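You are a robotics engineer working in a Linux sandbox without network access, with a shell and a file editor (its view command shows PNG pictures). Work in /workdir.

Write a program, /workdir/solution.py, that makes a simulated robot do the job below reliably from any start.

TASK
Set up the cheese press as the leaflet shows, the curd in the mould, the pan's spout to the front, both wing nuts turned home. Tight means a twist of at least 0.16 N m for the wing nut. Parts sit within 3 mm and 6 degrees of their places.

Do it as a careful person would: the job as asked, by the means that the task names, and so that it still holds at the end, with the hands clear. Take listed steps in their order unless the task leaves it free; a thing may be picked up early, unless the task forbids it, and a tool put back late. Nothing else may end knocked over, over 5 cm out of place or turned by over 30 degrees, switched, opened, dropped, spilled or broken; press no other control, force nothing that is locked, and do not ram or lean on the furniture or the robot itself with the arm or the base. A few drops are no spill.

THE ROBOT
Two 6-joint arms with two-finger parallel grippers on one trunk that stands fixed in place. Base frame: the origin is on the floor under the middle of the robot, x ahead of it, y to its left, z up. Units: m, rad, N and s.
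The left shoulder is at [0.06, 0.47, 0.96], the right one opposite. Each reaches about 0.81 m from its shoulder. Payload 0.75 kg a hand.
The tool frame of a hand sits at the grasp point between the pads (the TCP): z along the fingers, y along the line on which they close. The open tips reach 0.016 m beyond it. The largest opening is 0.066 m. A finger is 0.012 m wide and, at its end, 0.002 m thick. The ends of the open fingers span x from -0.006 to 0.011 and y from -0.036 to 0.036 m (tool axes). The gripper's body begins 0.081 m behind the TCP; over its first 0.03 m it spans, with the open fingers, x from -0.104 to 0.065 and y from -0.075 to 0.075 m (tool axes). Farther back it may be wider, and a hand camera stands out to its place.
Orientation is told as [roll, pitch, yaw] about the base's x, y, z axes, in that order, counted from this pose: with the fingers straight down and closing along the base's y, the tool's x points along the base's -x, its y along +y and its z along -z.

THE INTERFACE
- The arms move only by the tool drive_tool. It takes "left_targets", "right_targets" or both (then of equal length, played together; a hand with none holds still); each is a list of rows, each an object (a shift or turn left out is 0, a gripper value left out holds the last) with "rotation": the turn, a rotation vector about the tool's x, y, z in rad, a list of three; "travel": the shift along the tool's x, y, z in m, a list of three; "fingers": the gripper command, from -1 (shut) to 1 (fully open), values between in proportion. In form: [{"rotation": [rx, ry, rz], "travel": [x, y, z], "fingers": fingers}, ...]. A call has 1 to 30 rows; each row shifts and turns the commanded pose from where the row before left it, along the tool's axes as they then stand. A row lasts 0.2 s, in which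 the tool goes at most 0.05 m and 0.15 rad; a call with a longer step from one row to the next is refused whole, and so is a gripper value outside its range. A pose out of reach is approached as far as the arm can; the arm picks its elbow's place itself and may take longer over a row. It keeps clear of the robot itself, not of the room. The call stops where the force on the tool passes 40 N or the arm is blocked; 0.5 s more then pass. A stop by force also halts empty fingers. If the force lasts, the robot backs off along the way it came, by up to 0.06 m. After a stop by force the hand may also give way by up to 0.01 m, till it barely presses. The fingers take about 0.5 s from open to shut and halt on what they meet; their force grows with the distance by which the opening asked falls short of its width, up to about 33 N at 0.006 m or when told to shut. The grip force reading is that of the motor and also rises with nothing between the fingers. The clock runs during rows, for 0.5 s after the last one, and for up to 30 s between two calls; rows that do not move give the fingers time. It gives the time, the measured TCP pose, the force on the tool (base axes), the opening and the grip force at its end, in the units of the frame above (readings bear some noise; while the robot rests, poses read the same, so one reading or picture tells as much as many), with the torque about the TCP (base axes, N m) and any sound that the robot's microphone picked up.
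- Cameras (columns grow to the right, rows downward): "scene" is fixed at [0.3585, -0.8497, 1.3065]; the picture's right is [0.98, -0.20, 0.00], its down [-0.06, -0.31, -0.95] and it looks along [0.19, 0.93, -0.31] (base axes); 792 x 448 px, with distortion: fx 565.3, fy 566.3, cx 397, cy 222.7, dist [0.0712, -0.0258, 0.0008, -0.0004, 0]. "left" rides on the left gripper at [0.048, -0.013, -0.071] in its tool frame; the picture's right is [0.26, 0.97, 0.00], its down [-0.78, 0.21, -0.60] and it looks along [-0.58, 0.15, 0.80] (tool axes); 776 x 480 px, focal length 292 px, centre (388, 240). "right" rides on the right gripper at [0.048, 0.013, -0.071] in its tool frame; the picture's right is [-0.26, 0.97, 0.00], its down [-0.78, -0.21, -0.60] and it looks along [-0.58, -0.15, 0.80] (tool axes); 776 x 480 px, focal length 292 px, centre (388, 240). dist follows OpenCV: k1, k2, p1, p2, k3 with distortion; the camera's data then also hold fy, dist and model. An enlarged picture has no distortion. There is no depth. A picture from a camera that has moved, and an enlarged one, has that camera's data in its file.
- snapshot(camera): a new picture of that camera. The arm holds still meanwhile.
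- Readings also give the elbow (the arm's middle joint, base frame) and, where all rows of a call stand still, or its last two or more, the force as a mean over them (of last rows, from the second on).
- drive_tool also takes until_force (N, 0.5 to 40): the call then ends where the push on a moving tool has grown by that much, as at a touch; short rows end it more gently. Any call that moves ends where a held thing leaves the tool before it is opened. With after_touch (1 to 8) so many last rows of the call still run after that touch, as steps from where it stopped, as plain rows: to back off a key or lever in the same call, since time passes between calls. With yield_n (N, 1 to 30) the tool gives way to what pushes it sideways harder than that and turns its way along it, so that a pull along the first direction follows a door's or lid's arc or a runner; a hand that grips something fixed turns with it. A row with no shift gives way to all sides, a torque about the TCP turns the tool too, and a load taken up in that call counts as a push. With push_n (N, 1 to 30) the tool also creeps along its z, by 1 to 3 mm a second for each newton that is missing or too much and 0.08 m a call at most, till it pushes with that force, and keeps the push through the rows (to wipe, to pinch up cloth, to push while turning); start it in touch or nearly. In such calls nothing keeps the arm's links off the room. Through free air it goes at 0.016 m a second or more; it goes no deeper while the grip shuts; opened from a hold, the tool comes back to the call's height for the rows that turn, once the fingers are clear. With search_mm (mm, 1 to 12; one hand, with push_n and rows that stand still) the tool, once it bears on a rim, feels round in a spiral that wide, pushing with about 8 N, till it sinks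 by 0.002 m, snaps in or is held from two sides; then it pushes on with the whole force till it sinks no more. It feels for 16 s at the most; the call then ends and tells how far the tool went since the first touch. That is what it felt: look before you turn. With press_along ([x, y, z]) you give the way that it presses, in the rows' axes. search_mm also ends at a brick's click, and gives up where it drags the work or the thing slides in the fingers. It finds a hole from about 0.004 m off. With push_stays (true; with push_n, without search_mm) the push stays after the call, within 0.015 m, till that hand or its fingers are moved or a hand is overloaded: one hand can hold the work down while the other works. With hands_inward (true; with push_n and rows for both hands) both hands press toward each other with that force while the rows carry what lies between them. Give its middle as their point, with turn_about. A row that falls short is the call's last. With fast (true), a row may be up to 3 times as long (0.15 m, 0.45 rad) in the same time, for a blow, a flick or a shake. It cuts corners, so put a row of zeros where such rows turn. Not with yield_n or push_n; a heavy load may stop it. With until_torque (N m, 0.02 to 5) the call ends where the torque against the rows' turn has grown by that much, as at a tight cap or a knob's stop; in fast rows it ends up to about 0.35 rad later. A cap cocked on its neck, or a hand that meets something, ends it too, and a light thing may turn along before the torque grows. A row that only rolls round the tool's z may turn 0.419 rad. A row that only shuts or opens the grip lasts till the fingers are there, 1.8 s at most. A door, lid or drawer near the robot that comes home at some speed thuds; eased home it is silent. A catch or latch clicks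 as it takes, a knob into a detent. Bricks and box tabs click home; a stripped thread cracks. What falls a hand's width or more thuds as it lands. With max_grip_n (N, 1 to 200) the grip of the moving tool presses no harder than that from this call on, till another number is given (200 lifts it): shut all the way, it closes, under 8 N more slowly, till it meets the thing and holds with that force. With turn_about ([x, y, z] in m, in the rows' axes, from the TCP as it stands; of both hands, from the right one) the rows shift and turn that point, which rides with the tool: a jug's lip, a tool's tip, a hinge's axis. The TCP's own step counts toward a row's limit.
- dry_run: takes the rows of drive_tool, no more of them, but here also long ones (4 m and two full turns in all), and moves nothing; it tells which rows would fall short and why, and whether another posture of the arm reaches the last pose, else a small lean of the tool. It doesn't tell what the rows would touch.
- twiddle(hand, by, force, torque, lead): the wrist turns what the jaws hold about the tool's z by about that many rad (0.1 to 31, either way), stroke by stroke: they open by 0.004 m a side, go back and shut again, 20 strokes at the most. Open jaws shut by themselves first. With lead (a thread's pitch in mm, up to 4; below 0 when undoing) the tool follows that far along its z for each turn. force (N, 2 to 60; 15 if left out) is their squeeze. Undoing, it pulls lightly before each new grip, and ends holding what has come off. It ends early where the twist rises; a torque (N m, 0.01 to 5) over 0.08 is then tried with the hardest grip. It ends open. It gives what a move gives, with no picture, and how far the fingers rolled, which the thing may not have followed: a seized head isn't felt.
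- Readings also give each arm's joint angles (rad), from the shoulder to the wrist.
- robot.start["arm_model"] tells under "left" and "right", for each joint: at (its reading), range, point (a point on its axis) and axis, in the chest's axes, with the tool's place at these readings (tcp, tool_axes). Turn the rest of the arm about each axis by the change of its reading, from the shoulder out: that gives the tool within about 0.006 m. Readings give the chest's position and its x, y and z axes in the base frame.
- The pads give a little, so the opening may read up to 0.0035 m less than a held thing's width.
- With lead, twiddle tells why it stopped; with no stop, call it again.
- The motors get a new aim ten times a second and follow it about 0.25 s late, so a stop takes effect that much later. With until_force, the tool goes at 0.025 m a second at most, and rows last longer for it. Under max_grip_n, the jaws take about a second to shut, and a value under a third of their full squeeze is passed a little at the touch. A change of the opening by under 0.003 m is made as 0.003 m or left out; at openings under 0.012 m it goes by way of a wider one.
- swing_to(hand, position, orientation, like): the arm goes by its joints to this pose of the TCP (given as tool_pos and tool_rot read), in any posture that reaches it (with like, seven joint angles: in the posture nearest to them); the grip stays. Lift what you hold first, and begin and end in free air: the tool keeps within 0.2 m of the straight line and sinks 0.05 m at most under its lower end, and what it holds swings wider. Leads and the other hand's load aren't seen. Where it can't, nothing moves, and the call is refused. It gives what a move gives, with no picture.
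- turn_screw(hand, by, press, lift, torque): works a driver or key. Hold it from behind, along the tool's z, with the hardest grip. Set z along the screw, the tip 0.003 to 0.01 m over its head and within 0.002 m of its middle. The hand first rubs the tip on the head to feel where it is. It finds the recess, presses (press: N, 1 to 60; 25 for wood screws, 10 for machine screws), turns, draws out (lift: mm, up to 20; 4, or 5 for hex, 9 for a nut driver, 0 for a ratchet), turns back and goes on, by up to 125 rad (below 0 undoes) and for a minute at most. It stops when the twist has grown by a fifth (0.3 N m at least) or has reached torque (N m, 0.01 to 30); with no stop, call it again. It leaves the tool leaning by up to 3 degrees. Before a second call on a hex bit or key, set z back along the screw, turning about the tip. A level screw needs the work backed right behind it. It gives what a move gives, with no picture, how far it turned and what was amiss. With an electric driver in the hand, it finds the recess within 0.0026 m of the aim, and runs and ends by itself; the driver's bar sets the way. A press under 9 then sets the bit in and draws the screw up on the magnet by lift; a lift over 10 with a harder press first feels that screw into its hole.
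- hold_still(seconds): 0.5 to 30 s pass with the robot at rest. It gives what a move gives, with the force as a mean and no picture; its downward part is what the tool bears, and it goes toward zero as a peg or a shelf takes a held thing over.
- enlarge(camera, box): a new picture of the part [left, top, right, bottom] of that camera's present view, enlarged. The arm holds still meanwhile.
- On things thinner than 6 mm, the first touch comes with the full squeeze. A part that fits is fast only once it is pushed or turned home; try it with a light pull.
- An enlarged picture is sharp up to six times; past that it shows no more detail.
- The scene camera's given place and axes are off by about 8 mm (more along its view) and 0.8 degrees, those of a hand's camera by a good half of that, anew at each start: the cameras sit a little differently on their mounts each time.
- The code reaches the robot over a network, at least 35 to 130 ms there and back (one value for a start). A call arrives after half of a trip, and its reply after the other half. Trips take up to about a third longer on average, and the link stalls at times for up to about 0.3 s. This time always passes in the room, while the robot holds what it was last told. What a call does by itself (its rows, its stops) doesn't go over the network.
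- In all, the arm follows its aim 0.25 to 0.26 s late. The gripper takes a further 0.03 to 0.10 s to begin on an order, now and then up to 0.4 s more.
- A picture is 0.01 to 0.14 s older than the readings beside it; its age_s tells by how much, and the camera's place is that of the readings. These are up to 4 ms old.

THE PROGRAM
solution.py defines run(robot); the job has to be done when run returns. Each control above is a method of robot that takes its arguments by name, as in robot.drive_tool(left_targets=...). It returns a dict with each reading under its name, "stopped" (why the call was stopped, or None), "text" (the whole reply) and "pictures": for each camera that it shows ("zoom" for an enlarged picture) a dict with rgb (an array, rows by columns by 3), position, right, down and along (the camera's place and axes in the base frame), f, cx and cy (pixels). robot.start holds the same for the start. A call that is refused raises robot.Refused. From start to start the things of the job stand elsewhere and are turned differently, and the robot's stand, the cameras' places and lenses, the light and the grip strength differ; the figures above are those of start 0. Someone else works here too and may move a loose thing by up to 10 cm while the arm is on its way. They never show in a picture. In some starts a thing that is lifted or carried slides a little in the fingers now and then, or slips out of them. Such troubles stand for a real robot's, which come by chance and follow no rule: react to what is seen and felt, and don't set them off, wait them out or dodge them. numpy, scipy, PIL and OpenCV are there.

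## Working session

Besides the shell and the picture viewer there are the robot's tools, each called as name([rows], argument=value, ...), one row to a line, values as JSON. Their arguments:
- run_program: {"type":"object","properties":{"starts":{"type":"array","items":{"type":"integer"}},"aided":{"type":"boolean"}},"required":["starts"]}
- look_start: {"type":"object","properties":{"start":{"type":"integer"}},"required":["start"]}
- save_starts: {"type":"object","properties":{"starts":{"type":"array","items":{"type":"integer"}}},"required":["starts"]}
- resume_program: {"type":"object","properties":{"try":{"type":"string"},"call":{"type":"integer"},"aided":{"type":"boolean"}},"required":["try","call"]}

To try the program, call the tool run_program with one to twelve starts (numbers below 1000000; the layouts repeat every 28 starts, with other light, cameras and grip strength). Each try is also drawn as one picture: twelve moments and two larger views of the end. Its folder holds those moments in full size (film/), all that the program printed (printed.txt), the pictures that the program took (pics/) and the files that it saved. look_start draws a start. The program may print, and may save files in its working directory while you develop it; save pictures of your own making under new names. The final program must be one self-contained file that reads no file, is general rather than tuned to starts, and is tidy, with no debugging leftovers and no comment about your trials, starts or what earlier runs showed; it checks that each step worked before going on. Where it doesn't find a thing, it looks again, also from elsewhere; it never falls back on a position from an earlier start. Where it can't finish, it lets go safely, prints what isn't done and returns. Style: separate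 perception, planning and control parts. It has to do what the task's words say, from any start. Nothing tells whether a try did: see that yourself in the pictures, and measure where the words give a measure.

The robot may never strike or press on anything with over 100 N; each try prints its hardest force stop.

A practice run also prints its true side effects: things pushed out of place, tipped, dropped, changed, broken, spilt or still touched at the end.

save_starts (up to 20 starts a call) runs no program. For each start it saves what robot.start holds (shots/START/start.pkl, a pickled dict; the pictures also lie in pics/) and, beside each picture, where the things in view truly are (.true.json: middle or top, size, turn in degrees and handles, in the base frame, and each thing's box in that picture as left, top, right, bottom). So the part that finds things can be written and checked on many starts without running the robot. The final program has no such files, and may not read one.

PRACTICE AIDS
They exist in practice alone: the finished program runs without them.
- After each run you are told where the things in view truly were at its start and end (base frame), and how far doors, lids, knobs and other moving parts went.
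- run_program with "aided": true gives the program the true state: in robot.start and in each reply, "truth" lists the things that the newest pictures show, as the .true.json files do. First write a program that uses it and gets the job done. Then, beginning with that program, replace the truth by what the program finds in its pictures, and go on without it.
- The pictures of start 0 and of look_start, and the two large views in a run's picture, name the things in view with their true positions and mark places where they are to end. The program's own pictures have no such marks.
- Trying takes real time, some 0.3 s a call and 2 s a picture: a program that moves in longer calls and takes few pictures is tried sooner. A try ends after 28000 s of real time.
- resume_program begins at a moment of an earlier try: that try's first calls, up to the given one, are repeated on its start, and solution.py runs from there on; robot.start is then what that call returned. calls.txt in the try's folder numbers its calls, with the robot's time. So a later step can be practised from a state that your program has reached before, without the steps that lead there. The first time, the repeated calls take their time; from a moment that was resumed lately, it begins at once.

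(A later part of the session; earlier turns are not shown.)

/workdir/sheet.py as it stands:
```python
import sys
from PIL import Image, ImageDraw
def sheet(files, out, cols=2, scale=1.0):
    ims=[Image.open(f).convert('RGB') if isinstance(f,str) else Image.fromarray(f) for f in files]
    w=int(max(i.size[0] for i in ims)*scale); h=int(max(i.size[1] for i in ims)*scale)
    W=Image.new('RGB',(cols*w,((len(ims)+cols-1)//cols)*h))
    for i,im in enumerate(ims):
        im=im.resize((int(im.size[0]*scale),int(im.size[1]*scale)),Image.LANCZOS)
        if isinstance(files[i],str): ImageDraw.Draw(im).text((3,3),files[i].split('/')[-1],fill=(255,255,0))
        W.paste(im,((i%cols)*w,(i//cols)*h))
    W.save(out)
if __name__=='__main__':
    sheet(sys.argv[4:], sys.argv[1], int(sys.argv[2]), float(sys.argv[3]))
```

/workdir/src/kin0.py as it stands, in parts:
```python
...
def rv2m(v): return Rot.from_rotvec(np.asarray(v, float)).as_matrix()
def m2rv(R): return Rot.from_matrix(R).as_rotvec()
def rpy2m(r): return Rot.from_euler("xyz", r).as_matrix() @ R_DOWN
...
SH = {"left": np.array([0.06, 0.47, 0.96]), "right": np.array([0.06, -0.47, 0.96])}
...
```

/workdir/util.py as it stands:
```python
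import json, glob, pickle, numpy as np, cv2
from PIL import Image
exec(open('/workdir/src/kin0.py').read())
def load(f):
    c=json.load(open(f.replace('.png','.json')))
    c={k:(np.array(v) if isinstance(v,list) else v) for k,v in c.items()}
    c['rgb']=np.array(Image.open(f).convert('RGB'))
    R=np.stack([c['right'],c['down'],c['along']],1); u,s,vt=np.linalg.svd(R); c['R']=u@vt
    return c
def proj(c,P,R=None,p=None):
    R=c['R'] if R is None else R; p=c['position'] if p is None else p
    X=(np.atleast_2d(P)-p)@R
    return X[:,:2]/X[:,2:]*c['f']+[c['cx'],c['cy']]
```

run_program(starts=[3])

```text
start 3: the program ran to its end; ended at 20 s after 26 calls; force stops 0; side effects: none; picture: runs/009_start3/film.png
truly, at the start (base frame, m): press base middle [0.506, -0.035, 1.032], turned -91.0 degrees; drip pan middle [0.508, 0.4, 0.934], turned -90.0 degrees; draining grid middle [0.534, 0.178, 0.942], turned 104.0 degrees; cheese mould middle [0.385, 0.215, 0.962], turned -90.0 degrees; wrapped curd middle [0.375, 0.33, 0.952], turned -90.0 degrees; follower disc middle [0.393, 0.516, 0.929], turned 6.0 degrees; pusher block middle [0.352, -0.485, 0.957], turned -97.0 degrees; pressure bar middle [0.563, -0.424, 0.935], turned 92.0 degrees; press spring middle [0.577, -0.228, 0.945], turned 80.0 degrees; spring washer middle [0.465, -0.354, 0.935], turned -91.0 degrees; press spring middle [0.428, -0.474, 0.945], turned 46.0 degrees; spring washer middle [0.464, -0.419, 0.935], turned -91.0 degrees; wing nut middle [0.411, -0.218, 0.934], turned 146.0 degrees; wing nut middle [0.391, -0.375, 0.934], turned 53.0 degrees; dairy board middle [0.46, 0.315, 0.92], turned -90.0 degrees; press parts board middle [0.465, -0.334, 0.928],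 turned -91.0 degrees
truly, at the end (base frame, m): press base middle [0.506, -0.035, 1.032], turned -91.0 degrees; drip pan middle [0.508, 0.4, 0.934], turned -90.0 degrees; draining grid middle [0.534, 0.178, 0.942], turned 104.0 degrees; cheese mould middle [0.385, 0.215, 0.962], turned -90.0 degrees; wrapped curd middle [0.375, 0.33, 0.952], turned -90.0 degrees; follower disc middle [0.393, 0.516, 0.929], turned 6.0 degrees; pusher block middle [0.352, -0.485, 0.957], turned -97.0 degrees; pressure bar middle [0.563, -0.424, 0.935], turned 92.0 degrees; press spring middle [0.577, -0.228, 0.945], turned 80.0 degrees; spring washer middle [0.465, -0.354, 0.935], turned -91.0 degrees; press spring middle [0.428, -0.474, 0.945], turned 46.0 degrees; spring washer middle [0.464, -0.419, 0.935], turned -91.0 degrees; wing nut middle [0.411, -0.218, 0.934], turned 146.0 degrees; wing nut middle [0.391, -0.375, 0.934], turned 53.0 degrees; leaflet middle [0.728, -0.365, 1.048], turned -93.0 degrees; dairy board middle [0.46, 0.315, 0.92], turned -90.0 degrees
truly, parts that move: baking cabinet left drawer slides from 0 (shut) to 424 (open) mm: 0 at the start, 0 to 0 on the way, 0 at the end; baking cabinet right drawer slides from 0 (shut) to 424 (open) mm: 0 at the start, 0 to 0 on the way, 0 at the end
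1  right swing t 1.4 err mm [-1.6 -2.6 -6.5] deg [-0.98  0.69  0.29] None
2 side left swing t 2.0 err mm [ 1.2  0.6 -8.9] deg [1.37 0.56 0.17] None
6  right swing t 2.1 err mm [ 0.2 -1.  -7.2] deg [-1.09  0.52 -0.35] None
7  right t 7.3 err mm [ 0.1 -1.3 -6.9] deg [-1.2   0.52 -0.23] F [-5.3, -8.9, -5.9] w 0.0 25.8 None []
8 front left swing t 0.7 err mm [ 1.2  0.  -7.7] deg [1.21 0.45 0.13] None
12  right t 10.5 err mm [ 0.1 -1.3 -6.8] deg [-1.2   0.52 -0.23] F [0.0, -2.1, -1.7] w 0.0659 0.1 None []
14  right swing t 1.6 err mm [ 1.6  1.8 -3.8] deg [-0.52  0.92  0.29] None
15  left swing t 1.2 err mm [ 0.4 -2.2 -1.1] deg [-0.24 -0.08 -0.4 ] None
16 mould left swing t 1.1 err mm [-1.3  0.7 -6.1] deg [ 0.63  0.74 -0.  ] None
unreachable base
19  left swing t 1.7 err mm [ 1.3 -1.6 -3.4] deg [ 0.52  1.09 -0.52] None
unreachable base
20  right swing t 1.1 err mm [ 1.1 -0.2 -5.4] deg [-0.66  1.2  -0.02] None
21 leaf right swing t 2.0 err mm [ -0.4   1.3 -10.7] deg [-0.24  1.49  0.24] None
```

```bash
cd /workdir; p=$(ls -d runs/* | tail -1)/pics; ls $p/*zoom.png | wc -l; python3 sheet.py pics/a.png 2 1 $(ls $p/*zoom.png | head -6);  python3 sheet.py pics/b.png 2 1 $(ls $p/*zoom.png | tail -n +7)
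```

```text
10
```

View /workdir/pics/a.png

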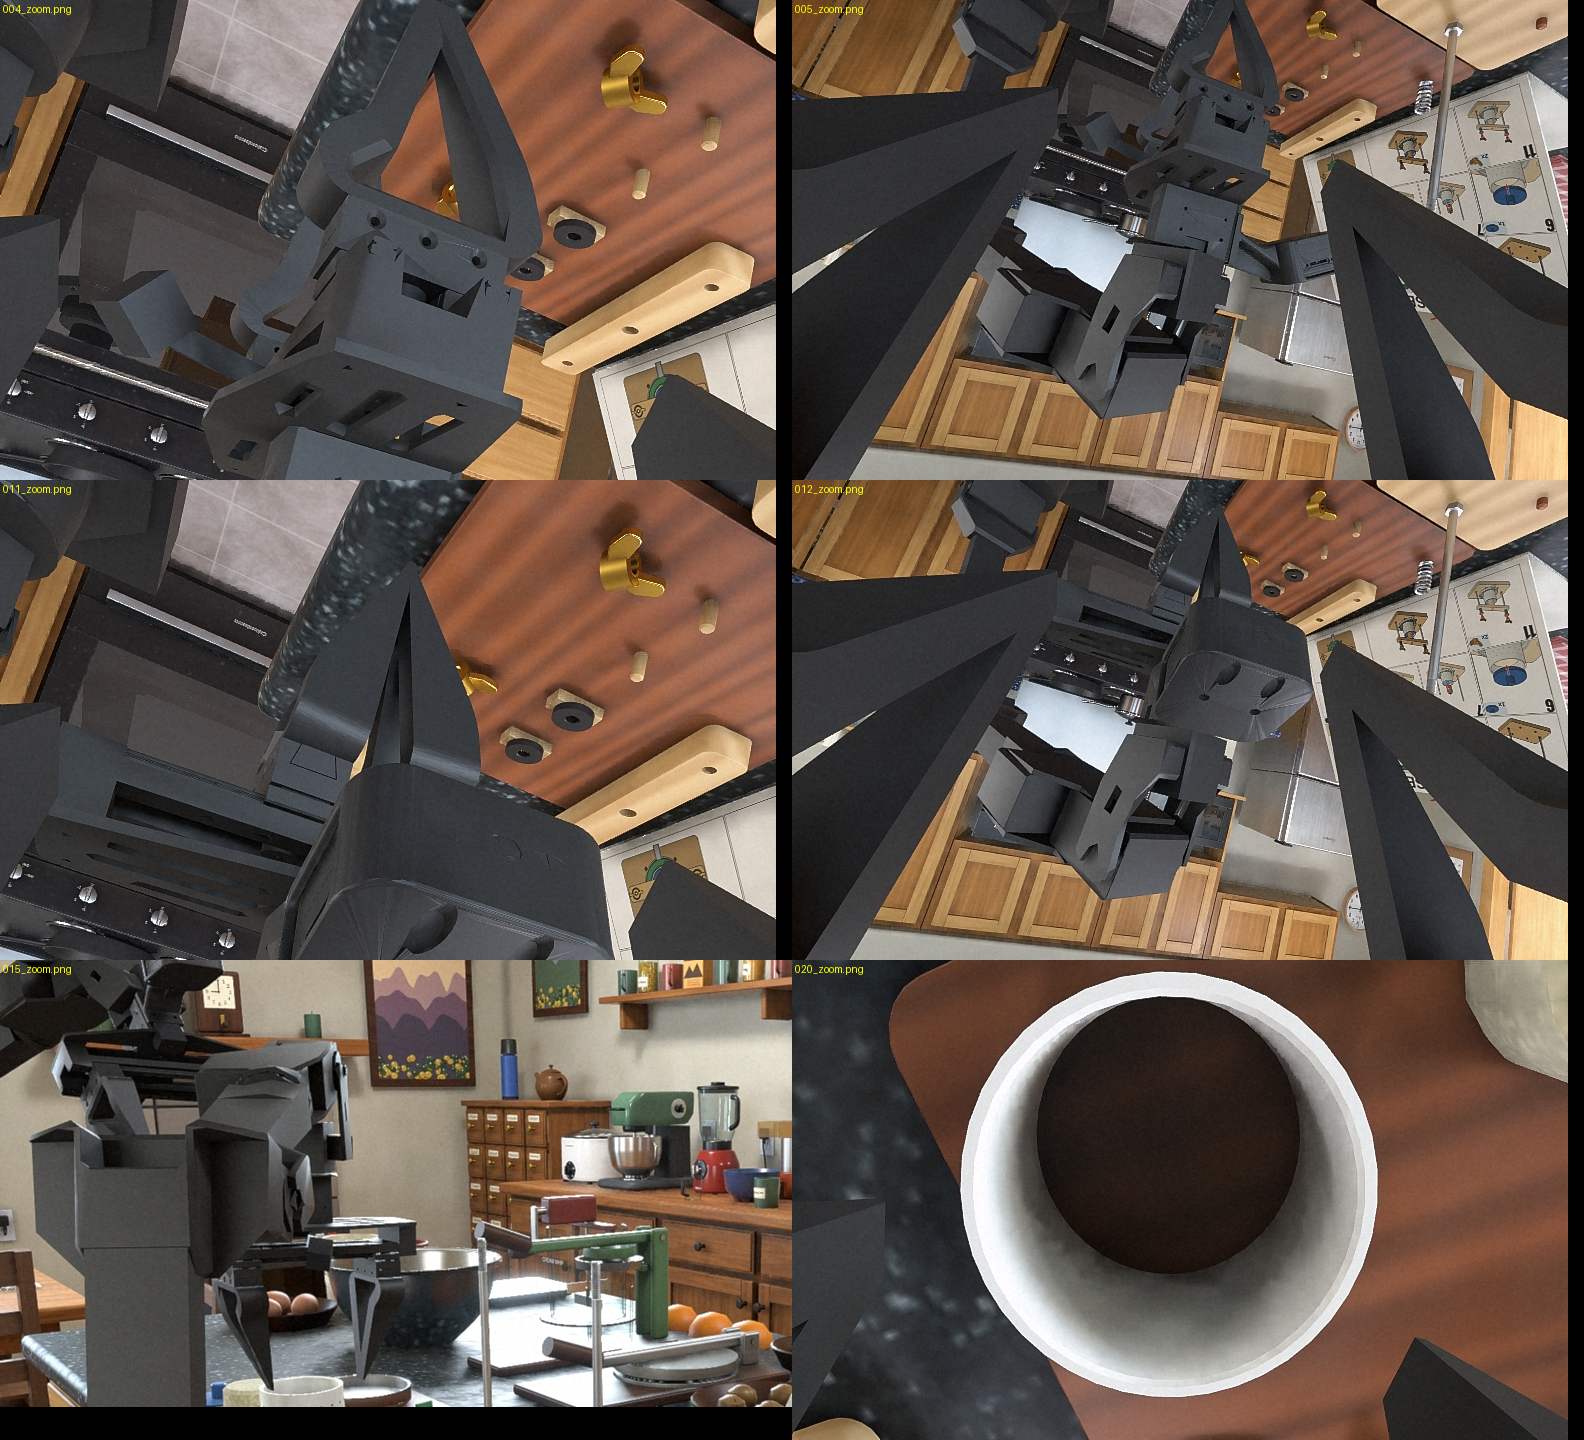

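View /workdir/pics/b.png

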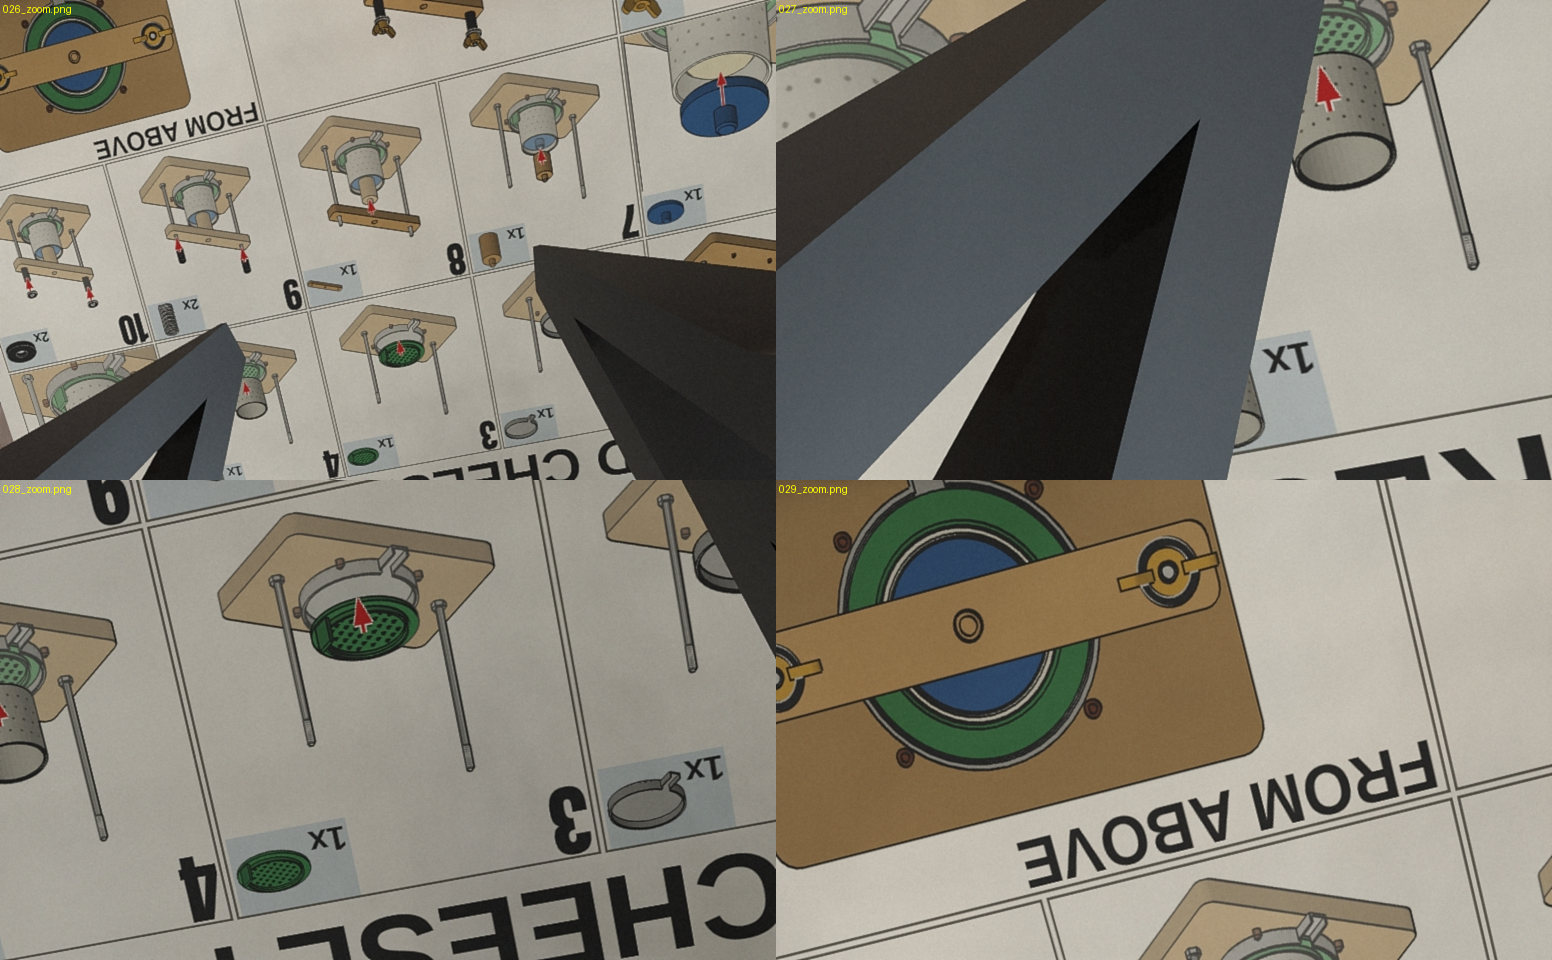

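```bash
cd /workdir; python3 - <<'EOF'
from util import *
for h in SH:
    P=[];Rr=[];N=[]
    for run in ['006_start3','006_start7']:
        L=pickle.load(open(f'runs/{run}/log.pkl','rb'))
        for k,e in enumerate(L):
            if e['name']=='snapshot' and e['kw']['camera']==h:
                c=e['pictures'][h]; pr=L[k-1]
                R=rpy2m(pr[h+'_tool_rot']); Rc=np.stack([c['right'],c['down'],c['along']],1)
                P.append(R.T@(c['position']-pr[h+'_tool_pos'])); Rr.append(m2rv(R.T@Rc))
    P=np.array(P);Rr=np.array(Rr)
    print(h,P.mean(0).round(5),P.std(0).round(5),Rr.mean(0).round(5),Rr.std(0).round(5)); print(rv2m(Rr.mean(0)).round(4))
L=pickle.load(open('runs/005_start3/log.pkl','rb'))
A=np.array([e['left_tool_pos']+e['left_tool_rot']+e['left_joint angles'] for e in L[:40] if 'left_tool_pos' in e]); print(A.std(0).round(5)); print(A[:6])
L=pickle.load(open('runs/007_start3/log.pkl','rb'))
for e in L[25:40]:
    for c in e['pictures'].values(): print(e['name'],e['kw'].get('box'),c['position'],c['along'],c['f'],c['cx'],c['cy'])
EOF
```

```text
left [ 0.04806 -0.01282 -0.07036] [0.00045 0.00032 0.00019] [-0.54401 -0.4187   1.26392] [0.00132 0.0011  0.00096]
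[[ 2.563e-01 -7.755e-01 -5.770e-01]
 [ 9.666e-01  2.056e-01  1.529e-01]
 [ 1.000e-04 -5.969e-01  8.023e-01]]
right [ 0.04806  0.01274 -0.07101] [0.00034 0.00032 0.00017] [-0.44755 -0.5824   1.75929] [0.00117 0.00136 0.00125]
[[-2.561e-01 -7.760e-01 -5.764e-01]
 [ 9.666e-01 -2.053e-01 -1.531e-01]
 [ 4.000e-04 -5.964e-01  8.027e-01]]
[1.10e-04 7.00e-05 8.00e-05 1.00e-03 1.00e-03 8.40e-04 0.00e+00 0.00e+00
 0.00e+00 1.00e-03 5.00e-04 1.09e-03 0.00e+00]
[[ 0.3972  0.4707  1.1334 -0.002   0.014   0.     -0.003  -0.037   0.
   1.368   0.002   1.824  -0.003 ]
 [ 0.3973  0.4707  1.1333 -0.002   0.014   0.     -0.003  -0.037   0.
   1.368   0.002   1.824  -0.003 ]
 [ 0.3973  0.4707  1.1333 -0.002   0.012   0.     -0.003  -0.037   0.
   1.368   0.002   1.824  -0.003 ]
 [ 0.3973  0.4707  1.1333 -0.002   0.012   0.     -0.003  -0.037   0.
   1.368   0.002   1.824  -0.003 ]
 [ 0.3973  0.4708  1.1333 -0.002   0.012   0.     -0.003  -0.037   0.
   1.368   0.002   1.824  -0.003 ]
 [ 0.3973  0.4708  1.1333 -0.002   0.012   0.     -0.003  -0.037   0.
   1.368   0.002   1.824  -0.003 ]]
snapshot None [0.4224 0.3373 1.1252] [ 0.5625  0.159  -0.8114] 292.2 388.0 240.0
snapshot None [0.4458 0.3741 1.1173] [ 0.5595  0.1604 -0.8132] 292.2 388.0 240.0
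enlarge [210, 47, 555, 261] [0.4458 0.3741 1.1173] [ 0.5596  0.1604 -0.8131] 655.5 400.3 432.9
snapshot None [0.4049 0.1856 1.0705] [ 0.8417 -0.0106 -0.5399] 292.2 388.0 240.0
enlarge [224, 68, 545, 267] [0.4049 0.1857 1.0706] [ 0.8422 -0.0109 -0.539 ] 704.9 396.4 414.9
snapshot None [0.251  0.3815 1.055 ] [ 0.8838 -0.311  -0.3496] 292.2 388.0 240.0
enlarge [241, 63, 533, 243] [0.251  0.3816 1.0551] [ 0.8836 -0.312  -0.3493] 776.6 390.7 471.2
enlarge [102, 101, 362, 262] [0.251  0.3816 1.0551] [ 0.8836 -0.3121 -0.3492] 871.3 853.1 414.4
snapshot None [0.3521 0.3287 1.1173] [ 0.4201 -0.0556 -0.9058] 292.2 388.0 240.0
enlarge [235, 56, 534, 242] [0.3521 0.3287 1.1174] [ 0.4202 -0.0552 -0.9058] 754.2 397.0 474.8
enlarge [23, 122, 350, 324] [0.3521 0.3287 1.1174] [ 0.4202 -0.0552 -0.9058] 693.5 866.2 280.3
```

```bash
cd /workdir; ls; cat src/kin0.py; cat util.py; ls runs exp src
```

```text
ba.py
exp
pics
runs
sheet.py
shots
solution.py
src
start0
t1.py
t2.py
t3.py
t4.py
truth_all.txt
util.py
import math, pickle, time
import numpy as np, cv2
from scipy.spatial.transform import Rotation as Rot
R_DOWN = np.diag([-1.0, 1.0, -1.0])
def rv2m(v): return Rot.from_rotvec(np.asarray(v, float)).as_matrix()
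def m2rv(R): return Rot.from_matrix(R).as_rotvec()
def rpy2m(r): return Rot.from_euler("xyz", r).as_matrix() @ R_DOWN
def m2rpy(R): return Rot.from_matrix(R @ R_DOWN).as_euler("xyz")
def Rz(a): return rv2m([0, 0, a])
def Ry(a): return rv2m([0, a, 0])
def Rx(a): return rv2m([a, 0, 0])
def tool_R(az, tilt, spin=0.0):
    """tool leaning by tilt toward azimuth az"""
    return Rz(az) @ Ry(-tilt) @ R_DOWN @ Rz(spin)
SH = {"left": np.array([0.06, 0.47, 0.96]), "right": np.array([0.06, -0.47, 0.96])}
LOG = []
class Dev:
    def __init__(s, robot):
        s.r = robot; s.last = robot.start
        s.cmd = {h: s.pose(h) for h in SH}
        s.n = 0
    def pose(s, h):
        return np.array(s.last[h + "_tool_pos"]), rpy2m(s.last[h + "_tool_rot"])
    def call(s, name, tag="", **kw):
        t = time.time()
        r = getattr(s.r, name)(**kw)
        s.n += 1
        if "left_tool_pos" in r or "right_tool_pos" in r: s.last = {**s.last, **r}
        e = {k: v for k, v in r.items() if k != "pictures"}
        e["pictures"] = {c: {k: v for k, v in p.items() if k != "rgb"} for c, p in r.get("pictures", {}).items()}
        e.update(n=s.n, name=name, kw=kw, tag=tag, cmd={h: (p.copy(), R.copy()) for h, (p, R) in s.cmd.items()}, real=time.time() - t)
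        LOG.append(e)
        return r
    def rows(s, h, p, R, step=0.04, rstep=0.12, n=None):
        p0, R0 = s.cmd[h]
        rv = m2rv(R0.T @ R)
        n = n or max(1, math.ceil(max(np.linalg.norm(p - p0) / step, np.linalg.norm(rv) / rstep)))
        out = []
        for i in range(n):
            Ri = R0 @ rv2m(rv * i / n)
            out.append({"travel": (Ri.T @ (p - p0) / n).tolist(), "rotation": (rv / n).tolist()})
        return out
    def move(s, h, p, R=None, tag="", fingers=None, step=0.04, rstep=0.12, n=None, quiet=False, **kw):
        p = np.array(p, float); R = s.cmd[h][1] if R is None else R
        rows = s.rows(h, p, R, step, rstep, n)
        if fingers is not None: rows[0]["fingers"] = fingers
        s.cmd[h] = (p, R)
        for i in range(0, len(rows), 30):
            r = s.call("drive_tool", tag, **{h + "_targets": rows[i:i + 30]}, **kw)
        q, Q = s.pose(h)
        if not quiet: print(s.n, tag, h, "t", r["time_s"], "err mm", np.round((q - p) * 1e3, 1), "deg", np.round(np.degrees(m2rv(Q @ R.T)), 2), "F", r[h + "_force"], "w", r[h + "_width"], r[h+"_finger_force"], r["stopped"], list(r["pictures"]))
        return r
    def save(s):
        pickle.dump(LOG, open("log.pkl", "wb"))
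def truth(r, name):
    return [o for o in r["truth"] if o["name"] == name] if isinstance(r["truth"], list) else r["truth"]
LIM = np.array([[-3.05433, 3.05433], [-1.81514, 1.22173], [0.03491, 3.10669], [-3.05433, 3.05433], [-1.8326, 2.19911], [-3.05433, 3.05433]])
SGN = {"right": np.ones(6), "left": np.array([-1, 1, 1, -1, 1, -1.0])}
UP = np.array([0.05955, 0, 0.3]); L1 = np.linalg.norm(UP); A1 = math.atan2(UP[0], UP[2]); L2 = 0.3; L3 = 0.1997
def q_of(h, r):
    a = r[h + "_joint angles"]
    return np.array([a[0], a[1], a[3], a[4], a[5], a[6]]) * SGN[h]
def q7(h, q):
    a = q * SGN[h]
    return [a[0], a[1], 0.0, a[2], a[3], a[4], a[5]]
def fk(h, q):
    R0 = Rz(q[0]); Rf = R0 @ Ry(q[1] + q[2])
    w = SH[h] + R0 @ Ry(q[1]) @ UP + Rf[:, 2] * L2
    R = Rf @ Rz(q[3]) @ Ry(q[4]) @ Rz(q[5])
    return w + L3 * R[:, 2], R
def ik(h, p, R, margin=0.03):
    c = [q for q in (ik1(h, p, R, margin, False), ik1(h, p, R, margin, True)) if q is not None]
    return min(c, key=lambda q: abs(q[3])) if c else None
def ik1(h, p, R, margin=0.03, flip=False):
    w = np.asarray(p) - L3 * R[:, 2] - SH[h]
    d = np.linalg.norm(w); c = (d * d - L1 * L1 - L2 * L2) / (2 * L1 * L2)
    if abs(c) > 1: return None
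    b = math.acos(c); q0 = math.atan2(w[1], w[0])
    q1 = math.atan2(math.hypot(w[0], w[1]), w[2]) - math.atan2(L2 * math.sin(b), L1 + L2 * math.cos(b)) - A1
    q2 = b + A1
    M = (Rz(q0) @ Ry(q1 + q2)).T @ R
    s = -1 if flip else 1
    q = np.array([q0, q1, q2, math.atan2(s * M[1, 2], s * M[0, 2]), s * math.acos(np.clip(M[2, 2], -1, 1)), math.atan2(s * M[2, 1], -s * M[2, 0])])
    if (q < LIM[:, 0] + margin).any() or (q > LIM[:, 1] - margin).any(): return None
    return q
def swing(d, h, p, R, tag=""):
    q = ik(h, p, R)
    d.cmd[h] = (np.array(p, float), R)
    t0 = d.last["time_s"]
    r = d.call("swing_to", tag, hand=h, position=list(map(float, p)), orientation=m2rpy(R).tolist(), like=q7(h, q))
    a, Q = d.pose(h)
    print(d.n, tag, h, "swing t %.1f" % (r["time_s"] - t0), "err mm", np.round((a - p) * 1e3, 1), "deg", np.round(np.degrees(m2rv(Q @ R.T)), 2), r["stopped"])
    return r
def cam_nominal(h):
    s = 1 if h == "left" else -1
    along = np.array([-0.5773, 0.1547 * s, 0.8018]); right = np.array([0.2588 * s, 0.9659, 0])
    along /= np.linalg.norm(along); right -= along * (along @ right); right /= np.linalg.norm(right)
    return np.array([0.048, -0.013 * s, -0.071]), np.stack([right, np.cross(along, right), along], 1)
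def look(d, h, target, dist, az, tilt, spin=0.0, size=0.06, tag="", more=()):
    R = tool_R(az, tilt, spin); cp, cR = cam_nominal(h)
    ray = R @ cR @ np.array([0, -0.33, 1.0]); ray /= np.linalg.norm(ray)
    p = np.array(target) - ray * dist - R @ cp
    if ik(h, p, R) is None: print("unreachable", tag); return
    swing(d, h, p, R, tag)
    c = d.call("snapshot", tag, camera=h)["pictures"][h]
    for t, s in [(target, size), *more]:
        X = (np.array(t) - c["position"]) @ np.stack([c["right"], c["down"], c["along"]], 1)
        u, v = X[:2] / X[2] * c["f"] + [c["cx"], c["cy"]]; r = s / X[2] * c["f"]
        d.call("enlarge", tag, camera=h, box=[int(max(0, u - r)), int(max(0, v - r * .62)), int(min(776, u + r)), int(min(480, v + r * .62))])
import json, glob, pickle, numpy as np, cv2
from PIL import Image
exec(open('/workdir/src/kin0.py').read())
def load(f):
    c=json.load(open(f.replace('.png','.json')))
    c={k:(np.array(v) if isinstance(v,list) else v) for k,v in c.items()}
    c['rgb']=np.array(Image.open(f).convert('RGB'))
    R=np.stack([c['right'],c['down'],c['along']],1); u,s,vt=np.linalg.svd(R); c['R']=u@vt
    return c
def proj(c,P,R=None,p=None):
    R=c['R'] if R is None else R; p=c['position'] if p is None else p
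    X=(np.atleast_2d(P)-p)@R
    return X[:,:2]/X[:,2:]*c['f']+[c['cx'],c['cy']]
exp:
e1.py
e2.py
e3.py
e4.py
e5.py

runs:
003_start3
004_start8
005_start3
006_start3
006_start7
007_start3
008_start3
009_start3

src:
kin0.py
```

View /workdir/start0/pics/000_scene.png

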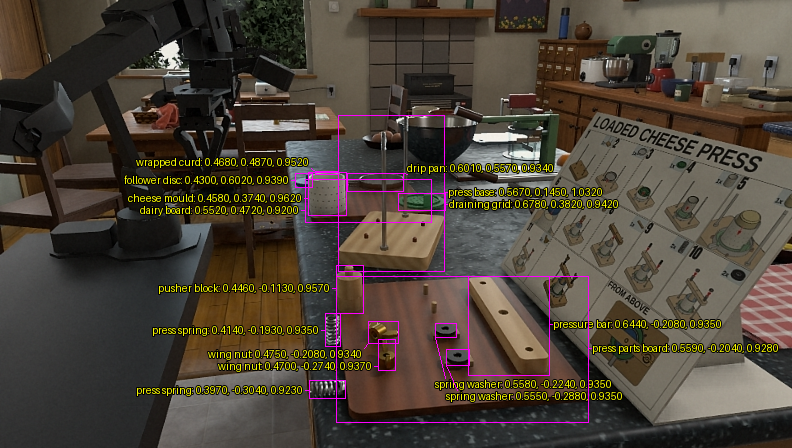

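```bash
cd /workdir; head -40 truth_all.txt; cat shots/0/pics/000_scene.true.json | head -80; ls runs/007_start3/pics | head -200 | tr '\n' ' '
```

```text
== 0 [0.3585, -0.8497, 1.3065] [0.1897, 0.9302, -0.3141] 565.3
   press base         [0.567, 0.145, 1.032] [0.24, 0.16, 0.235] -114.0 0 [0.915, 1.15] 
   drip pan           [0.601, 0.557, 0.934] [0.12, 0.148, 0.018] -90.0 0 [0.925, 0.943] 
   draining grid      [0.678, 0.382, 0.942] [0.111, 0.111, 0.034] -87.0 0 [0.925, 0.959] 
   cheese mould       [0.458, 0.374, 0.962] [0.078, 0.078, 0.075] 139.0 0 [0.925, 1.0] 
   wrapped curd       [0.468, 0.487, 0.952] [0.066, 0.066, 0.055] -90.0 0 [0.925, 0.98] 
   follower disc      [0.43, 0.602, 0.939] [0.071, 0.071, 0.028] 50.0 0 [0.925, 0.953] 
   pusher block       [0.446, -0.113, 0.957] [0.036, 0.036, 0.064] -49.0 0 [0.925, 0.989] 
   pressure bar       [0.644, -0.208, 0.935] [0.232, 0.036, 0.02] -93.0 0 [0.925, 0.945] 
   press spring       [0.414, -0.193, 0.935] [0.018, 0.018, 0.04] 90.0 0 [0.915, 0.955] 
   spring washer      [0.558, -0.224, 0.935] [0.026, 0.026, 0.005] -93.0 0 [0.933, 0.938] 
   press spring       [0.397, -0.304, 0.923] [0.018, 0.018, 0.04] -96.0 90 [0.912, 0.935] 
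   spring washer      [0.555, -0.288, 0.935] [0.026, 0.026, 0.005] -93.0 0 [0.933, 0.938] 
   wing nut           [0.475, -0.208, 0.934] [0.046, 0.018, 0.024] 128.0 90 [0.925, 0.943] 
   wing nut           [0.47, -0.274, 0.937] [0.046, 0.018, 0.024] -93.0 0 [0.925, 0.949] 
   press parts board  [0.559, -0.204, 0.928] [0.32, 0.27, 0.026] -93.0 0 [0.915, 0.941] 
   dairy board        [0.552, 0.472, 0.92] [0.32, 0.27, 0.01] -90.0 0 [0.915, 0.925] 
== 1 [0.2486, -0.849, 1.4819] [0.2621, 0.8285, -0.4948] 524.7
   press base         [0.534, 0.095, 1.032] [0.24, 0.16, 0.235] -178.0 0 [0.915, 1.15] 
   drip pan           [0.496, 0.479, 0.934] [0.12, 0.148, 0.018] -92.0 0 [0.925, 0.943] 
   draining grid      [0.503, 0.282, 0.942] [0.111, 0.111, 0.034] -137.0 0 [0.925, 0.959] 
   cheese mould       [0.369, 0.314, 0.962] [0.078, 0.078, 0.075] -178.0 0 [0.925, 1.0] 
   wrapped curd       [0.36, 0.414, 0.952] [0.066, 0.066, 0.055] -92.0 0 [0.925, 0.98] 
   follower disc      [0.372, 0.58, 0.935] [0.071, 0.071, 0.028] -179.0 11 [0.914, 0.956] 
   pusher block       [0.293, -0.053, 0.933] [0.036, 0.036, 0.064] -169.0 90 [0.914, 0.952] 
   pressure bar       [0.538, -0.283, 0.935] [0.232, 0.036, 0.02] -89.0 0 [0.925, 0.945] 
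   press spring       [0.495, -0.131, 0.945] [0.018, 0.018, 0.04] -26.0 0 [0.925, 0.965] 
   spring washer      [0.453, -0.304, 0.935] [0.026, 0.026, 0.005] -89.0 0 [0.933, 0.938] 
   press spring       [0.395, -0.18, 0.945] [0.018, 0.018, 0.04] -113.0 0 [0.925, 0.965] 
   spring washer      [0.454, -0.369, 0.935] [0.026, 0.026, 0.005] -89.0 0 [0.933, 0.938] 
   wing nut           [0.367, -0.265, 0.937] [0.046, 0.018, 0.024] -89.0 0 [0.925, 0.949] 
   wing nut           [0.346, -0.354, 0.934] [0.046, 0.018, 0.024] 37.0 90 [0.925, 0.943] 
   press parts board  [0.453, -0.284, 0.928] [0.32, 0.27, 0.026] -89.0 0 [0.915, 0.941] 
   dairy board        [0.444, 0.396, 0.92] [0.32, 0.27, 0.01] -92.0 0 [0.915, 0.925] 
== 2 [0.2943, -0.8372, 1.5049] [0.1923, 0.839, -0.509] 533.2
   press base         [0.573, 0.105, 1.032] [0.24, 0.16, 0.235] -92.0 0 [0.915, 1.15] 
   drip pan           [0.52, 0.523, 0.934] [0.12, 0.148, 0.018] 108.0 0 [0.925, 0.943] 
   draining grid      [0.508, 0.348, 0.942] [0.111, 0.111, 0.034] -97.0 0 [0.925, 0.959] 
   cheese mould       [0.364, 0.352, 0.962] [0.078, 0.078, 0.075] -1.0 0 [0.925, 1.0] 
   wrapped curd       [0.366, 0.467, 0.952] [0.066, 0.066, 0.055] -4.0 0 [0.925, 0.98] 
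{"time_s": 0.0, "things": [{"name": "press base", "centre": [0.567, 0.145, 1.032], "size": [0.24, 0.16, 0.235], "yaw": -114.0, "tilt": 0, "foot_top_z": [0.915, 1.15], "box": [338, 115, 444, 271]}, {"name": "drip pan", "centre": [0.601, 0.557, 0.934], "size": [0.12, 0.148, 0.018], "yaw": -90.0, "tilt": 0, "foot_top_z": [0.925, 0.943], "box": [347, 173, 403, 191]}, {"name": "draining grid", "centre": [0.678, 0.382, 0.942], "size": [0.111, 0.111, 0.034], "yaw": -87.0, "tilt": 0, "foot_top_z": [0.925, 0.959], "box": [398, 193, 445, 210]}, {"name": "cheese mould", "centre": [0.458, 0.374, 0.962], "size": [0.078, 0.078, 0.075], "yaw": 139.0, "tilt": 0, "foot_top_z": [0.925, 1.0], "box": [308, 172, 346, 215]}, {"name": "wrapped curd", "centre": [0.468, 0.487, 0.952], "size": [0.066, 0.066, 0.055], "yaw": -90.0, "tilt": 0, "foot_top_z": [0.925, 0.98], "box": [315, 171, 338, 174]}, {"name": "follower disc", "centre": [0.43, 0.602, 0.939], "size": [0.071, 0.071, 0.028], "yaw": 50.0, "tilt": 0, "foot_top_z": [0.925, 0.953], "box": [295, 173, 312, 187]}, {"name": "pusher block", "centre": [0.446, -0.113, 0.957], "size": [0.036, 0.036, 0.064], "yaw": -49.0, "tilt": 0, "foot_top_z": [0.925, 0.989], "box": [336, 265, 363, 313]}, {"name": "pressure bar", "centre": [0.644, -0.208, 0.935], "size": [0.232, 0.036, 0.02], "yaw": -93.0, "tilt": 0, "foot_top_z": [0.925, 0.945], "box": [468, 276, 549, 375]}, {"name": "press spring", "centre": [0.414, -0.193, 0.935], "size": [0.018, 0.018, 0.04], "yaw": 90.0, "tilt": 0, "foot_top_z": [0.915, 0.955], "box": [325, 313, 340, 346]}, {"name": "spring washer", "centre": [0.558, -0.224, 0.935], "size": [0.026, 0.026, 0.005], "yaw": -93.0, "tilt": 0, "foot_top_z": [0.933, 0.938], "box": [435, 323, 456, 337]}, {"name": "press spring", "centre": [0.397, -0.304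, 0.923], "size": [0.018, 0.018, 0.04], "yaw": -96.0, "tilt": 90, "foot_top_z": [0.912, 0.935], "box": [309, 380, 345, 398]}, {"name": "spring washer", "centre": [0.555, -0.288, 0.935], "size": [0.026, 0.026, 0.005], "yaw": -93.0, "tilt": 0, "foot_top_z": [0.933, 0.938], "box": [446, 349, 469, 365]}, {"name": "wing nut", "centre": [0.475, -0.208, 0.934], "size": [0.046, 0.018, 0.024], "yaw": 128.0, "tilt": 90, "foot_top_z": [0.925, 0.943], "box": [368, 321, 398, 343]}, {"name": "wing nut", "centre": [0.47, -0.274, 0.937], "size": [0.046, 0.018, 0.024], "yaw": -93.0, "tilt": 0, "foot_top_z": [0.925, 0.949], "box": [378, 339, 395, 370]}, {"name": "press parts board", "centre": [0.559, -0.204, 0.928], "size": [0.32, 0.27, 0.026], "yaw": -93.0, "tilt": 0, "foot_top_z": [0.915, 0.941], "box": [336, 276, 588, 422]}, {"name": "dairy board", "centre": [0.552, 0.472, 0.92], "size": [0.32, 0.27, 0.01], "yaw": -90.0, "tilt": 0, "foot_top_z": [0.915, 0.925], "box": [305, 179, 431, 222]}]}000_left.json 000_left.png 000_right.json 000_right.png 000_scene.json 000_scene.png 003_right.json 003_right.png 005_right.json 005_right.png 008_right.json 008_right.png 010_right.json 010_right.png 012_right.json 012_right.png 014_right.json 014_right.png 018_left.json 018_left.png 020_left.json 020_left.png 022_left.json 022_left.png 025_left.json 025_left.png 027_left.json 027_left.png 029_left.json 029_left.png 031_left.json 031_left.png 032_zoom.json 032_zoom.png 035_left.json 035_left.png 036_zoom.json 036_zoom.png 038_left.json 038_left.png 039_zoom.json 039_zoom.png 040_zoom.json 040_zoom.png 042_left.json 042_left.png 043_zoom.json 043_zoom.png 044_zoom.json 044_zoom.png 047_left.json 047_left.png 048_zoom.json 048_zoom.png 050_left.json 050_left.png 051_zoom.json 051_zoom.png 055_left.json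 055_left.png 056_zoom.json 056_zoom.png 059_right.json 059_right.png 060_zoom.json 060_zoom.png 063_right.json 063_right.png 064_zoom.json 064_zoom.png 066_right.json 066_right.png 067_zoom.json 067_zoom.png 070_right.json 070_right.png 071_zoom.json 071_zoom.png 075_right.json 075_right.png 076_zoom.json 076_zoom.png 077_zoom.json 077_zoom.png 081_right.json 081_right.png 082_zoom.json 082_zoom.png 
```

```bash
cd /workdir; cat sheet.py; P=runs/007_start3/pics; python3 sheet.py /tmp/s1.png 2 1.0 $P/032*.png $P/036*.png $P/039*.png $P/043*.png; python3 sheet.py /tmp/s2.png 2 1.0 $P/048*.png $P/051*.png $P/056*.png $P/060*.png;  python3 sheet.py /tmp/s3.png 2 1.0 $P/064*.png $P/067*.png $P/071*.png $P/076*.png
```

```text
import sys
from PIL import Image, ImageDraw
def sheet(files, out, cols=2, scale=1.0):
    ims=[Image.open(f).convert('RGB') if isinstance(f,str) else Image.fromarray(f) for f in files]
    w=int(max(i.size[0] for i in ims)*scale); h=int(max(i.size[1] for i in ims)*scale)
    W=Image.new('RGB',(cols*w,((len(ims)+cols-1)//cols)*h))
    for i,im in enumerate(ims):
        im=im.resize((int(im.size[0]*scale),int(im.size[1]*scale)),Image.LANCZOS)
        if isinstance(files[i],str): ImageDraw.Draw(im).text((3,3),files[i].split('/')[-1],fill=(255,255,0))
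        W.paste(im,((i%cols)*w,(i//cols)*h))
    W.save(out)
if __name__=='__main__':
    sheet(sys.argv[4:], sys.argv[1], int(sys.argv[2]), float(sys.argv[3]))
```

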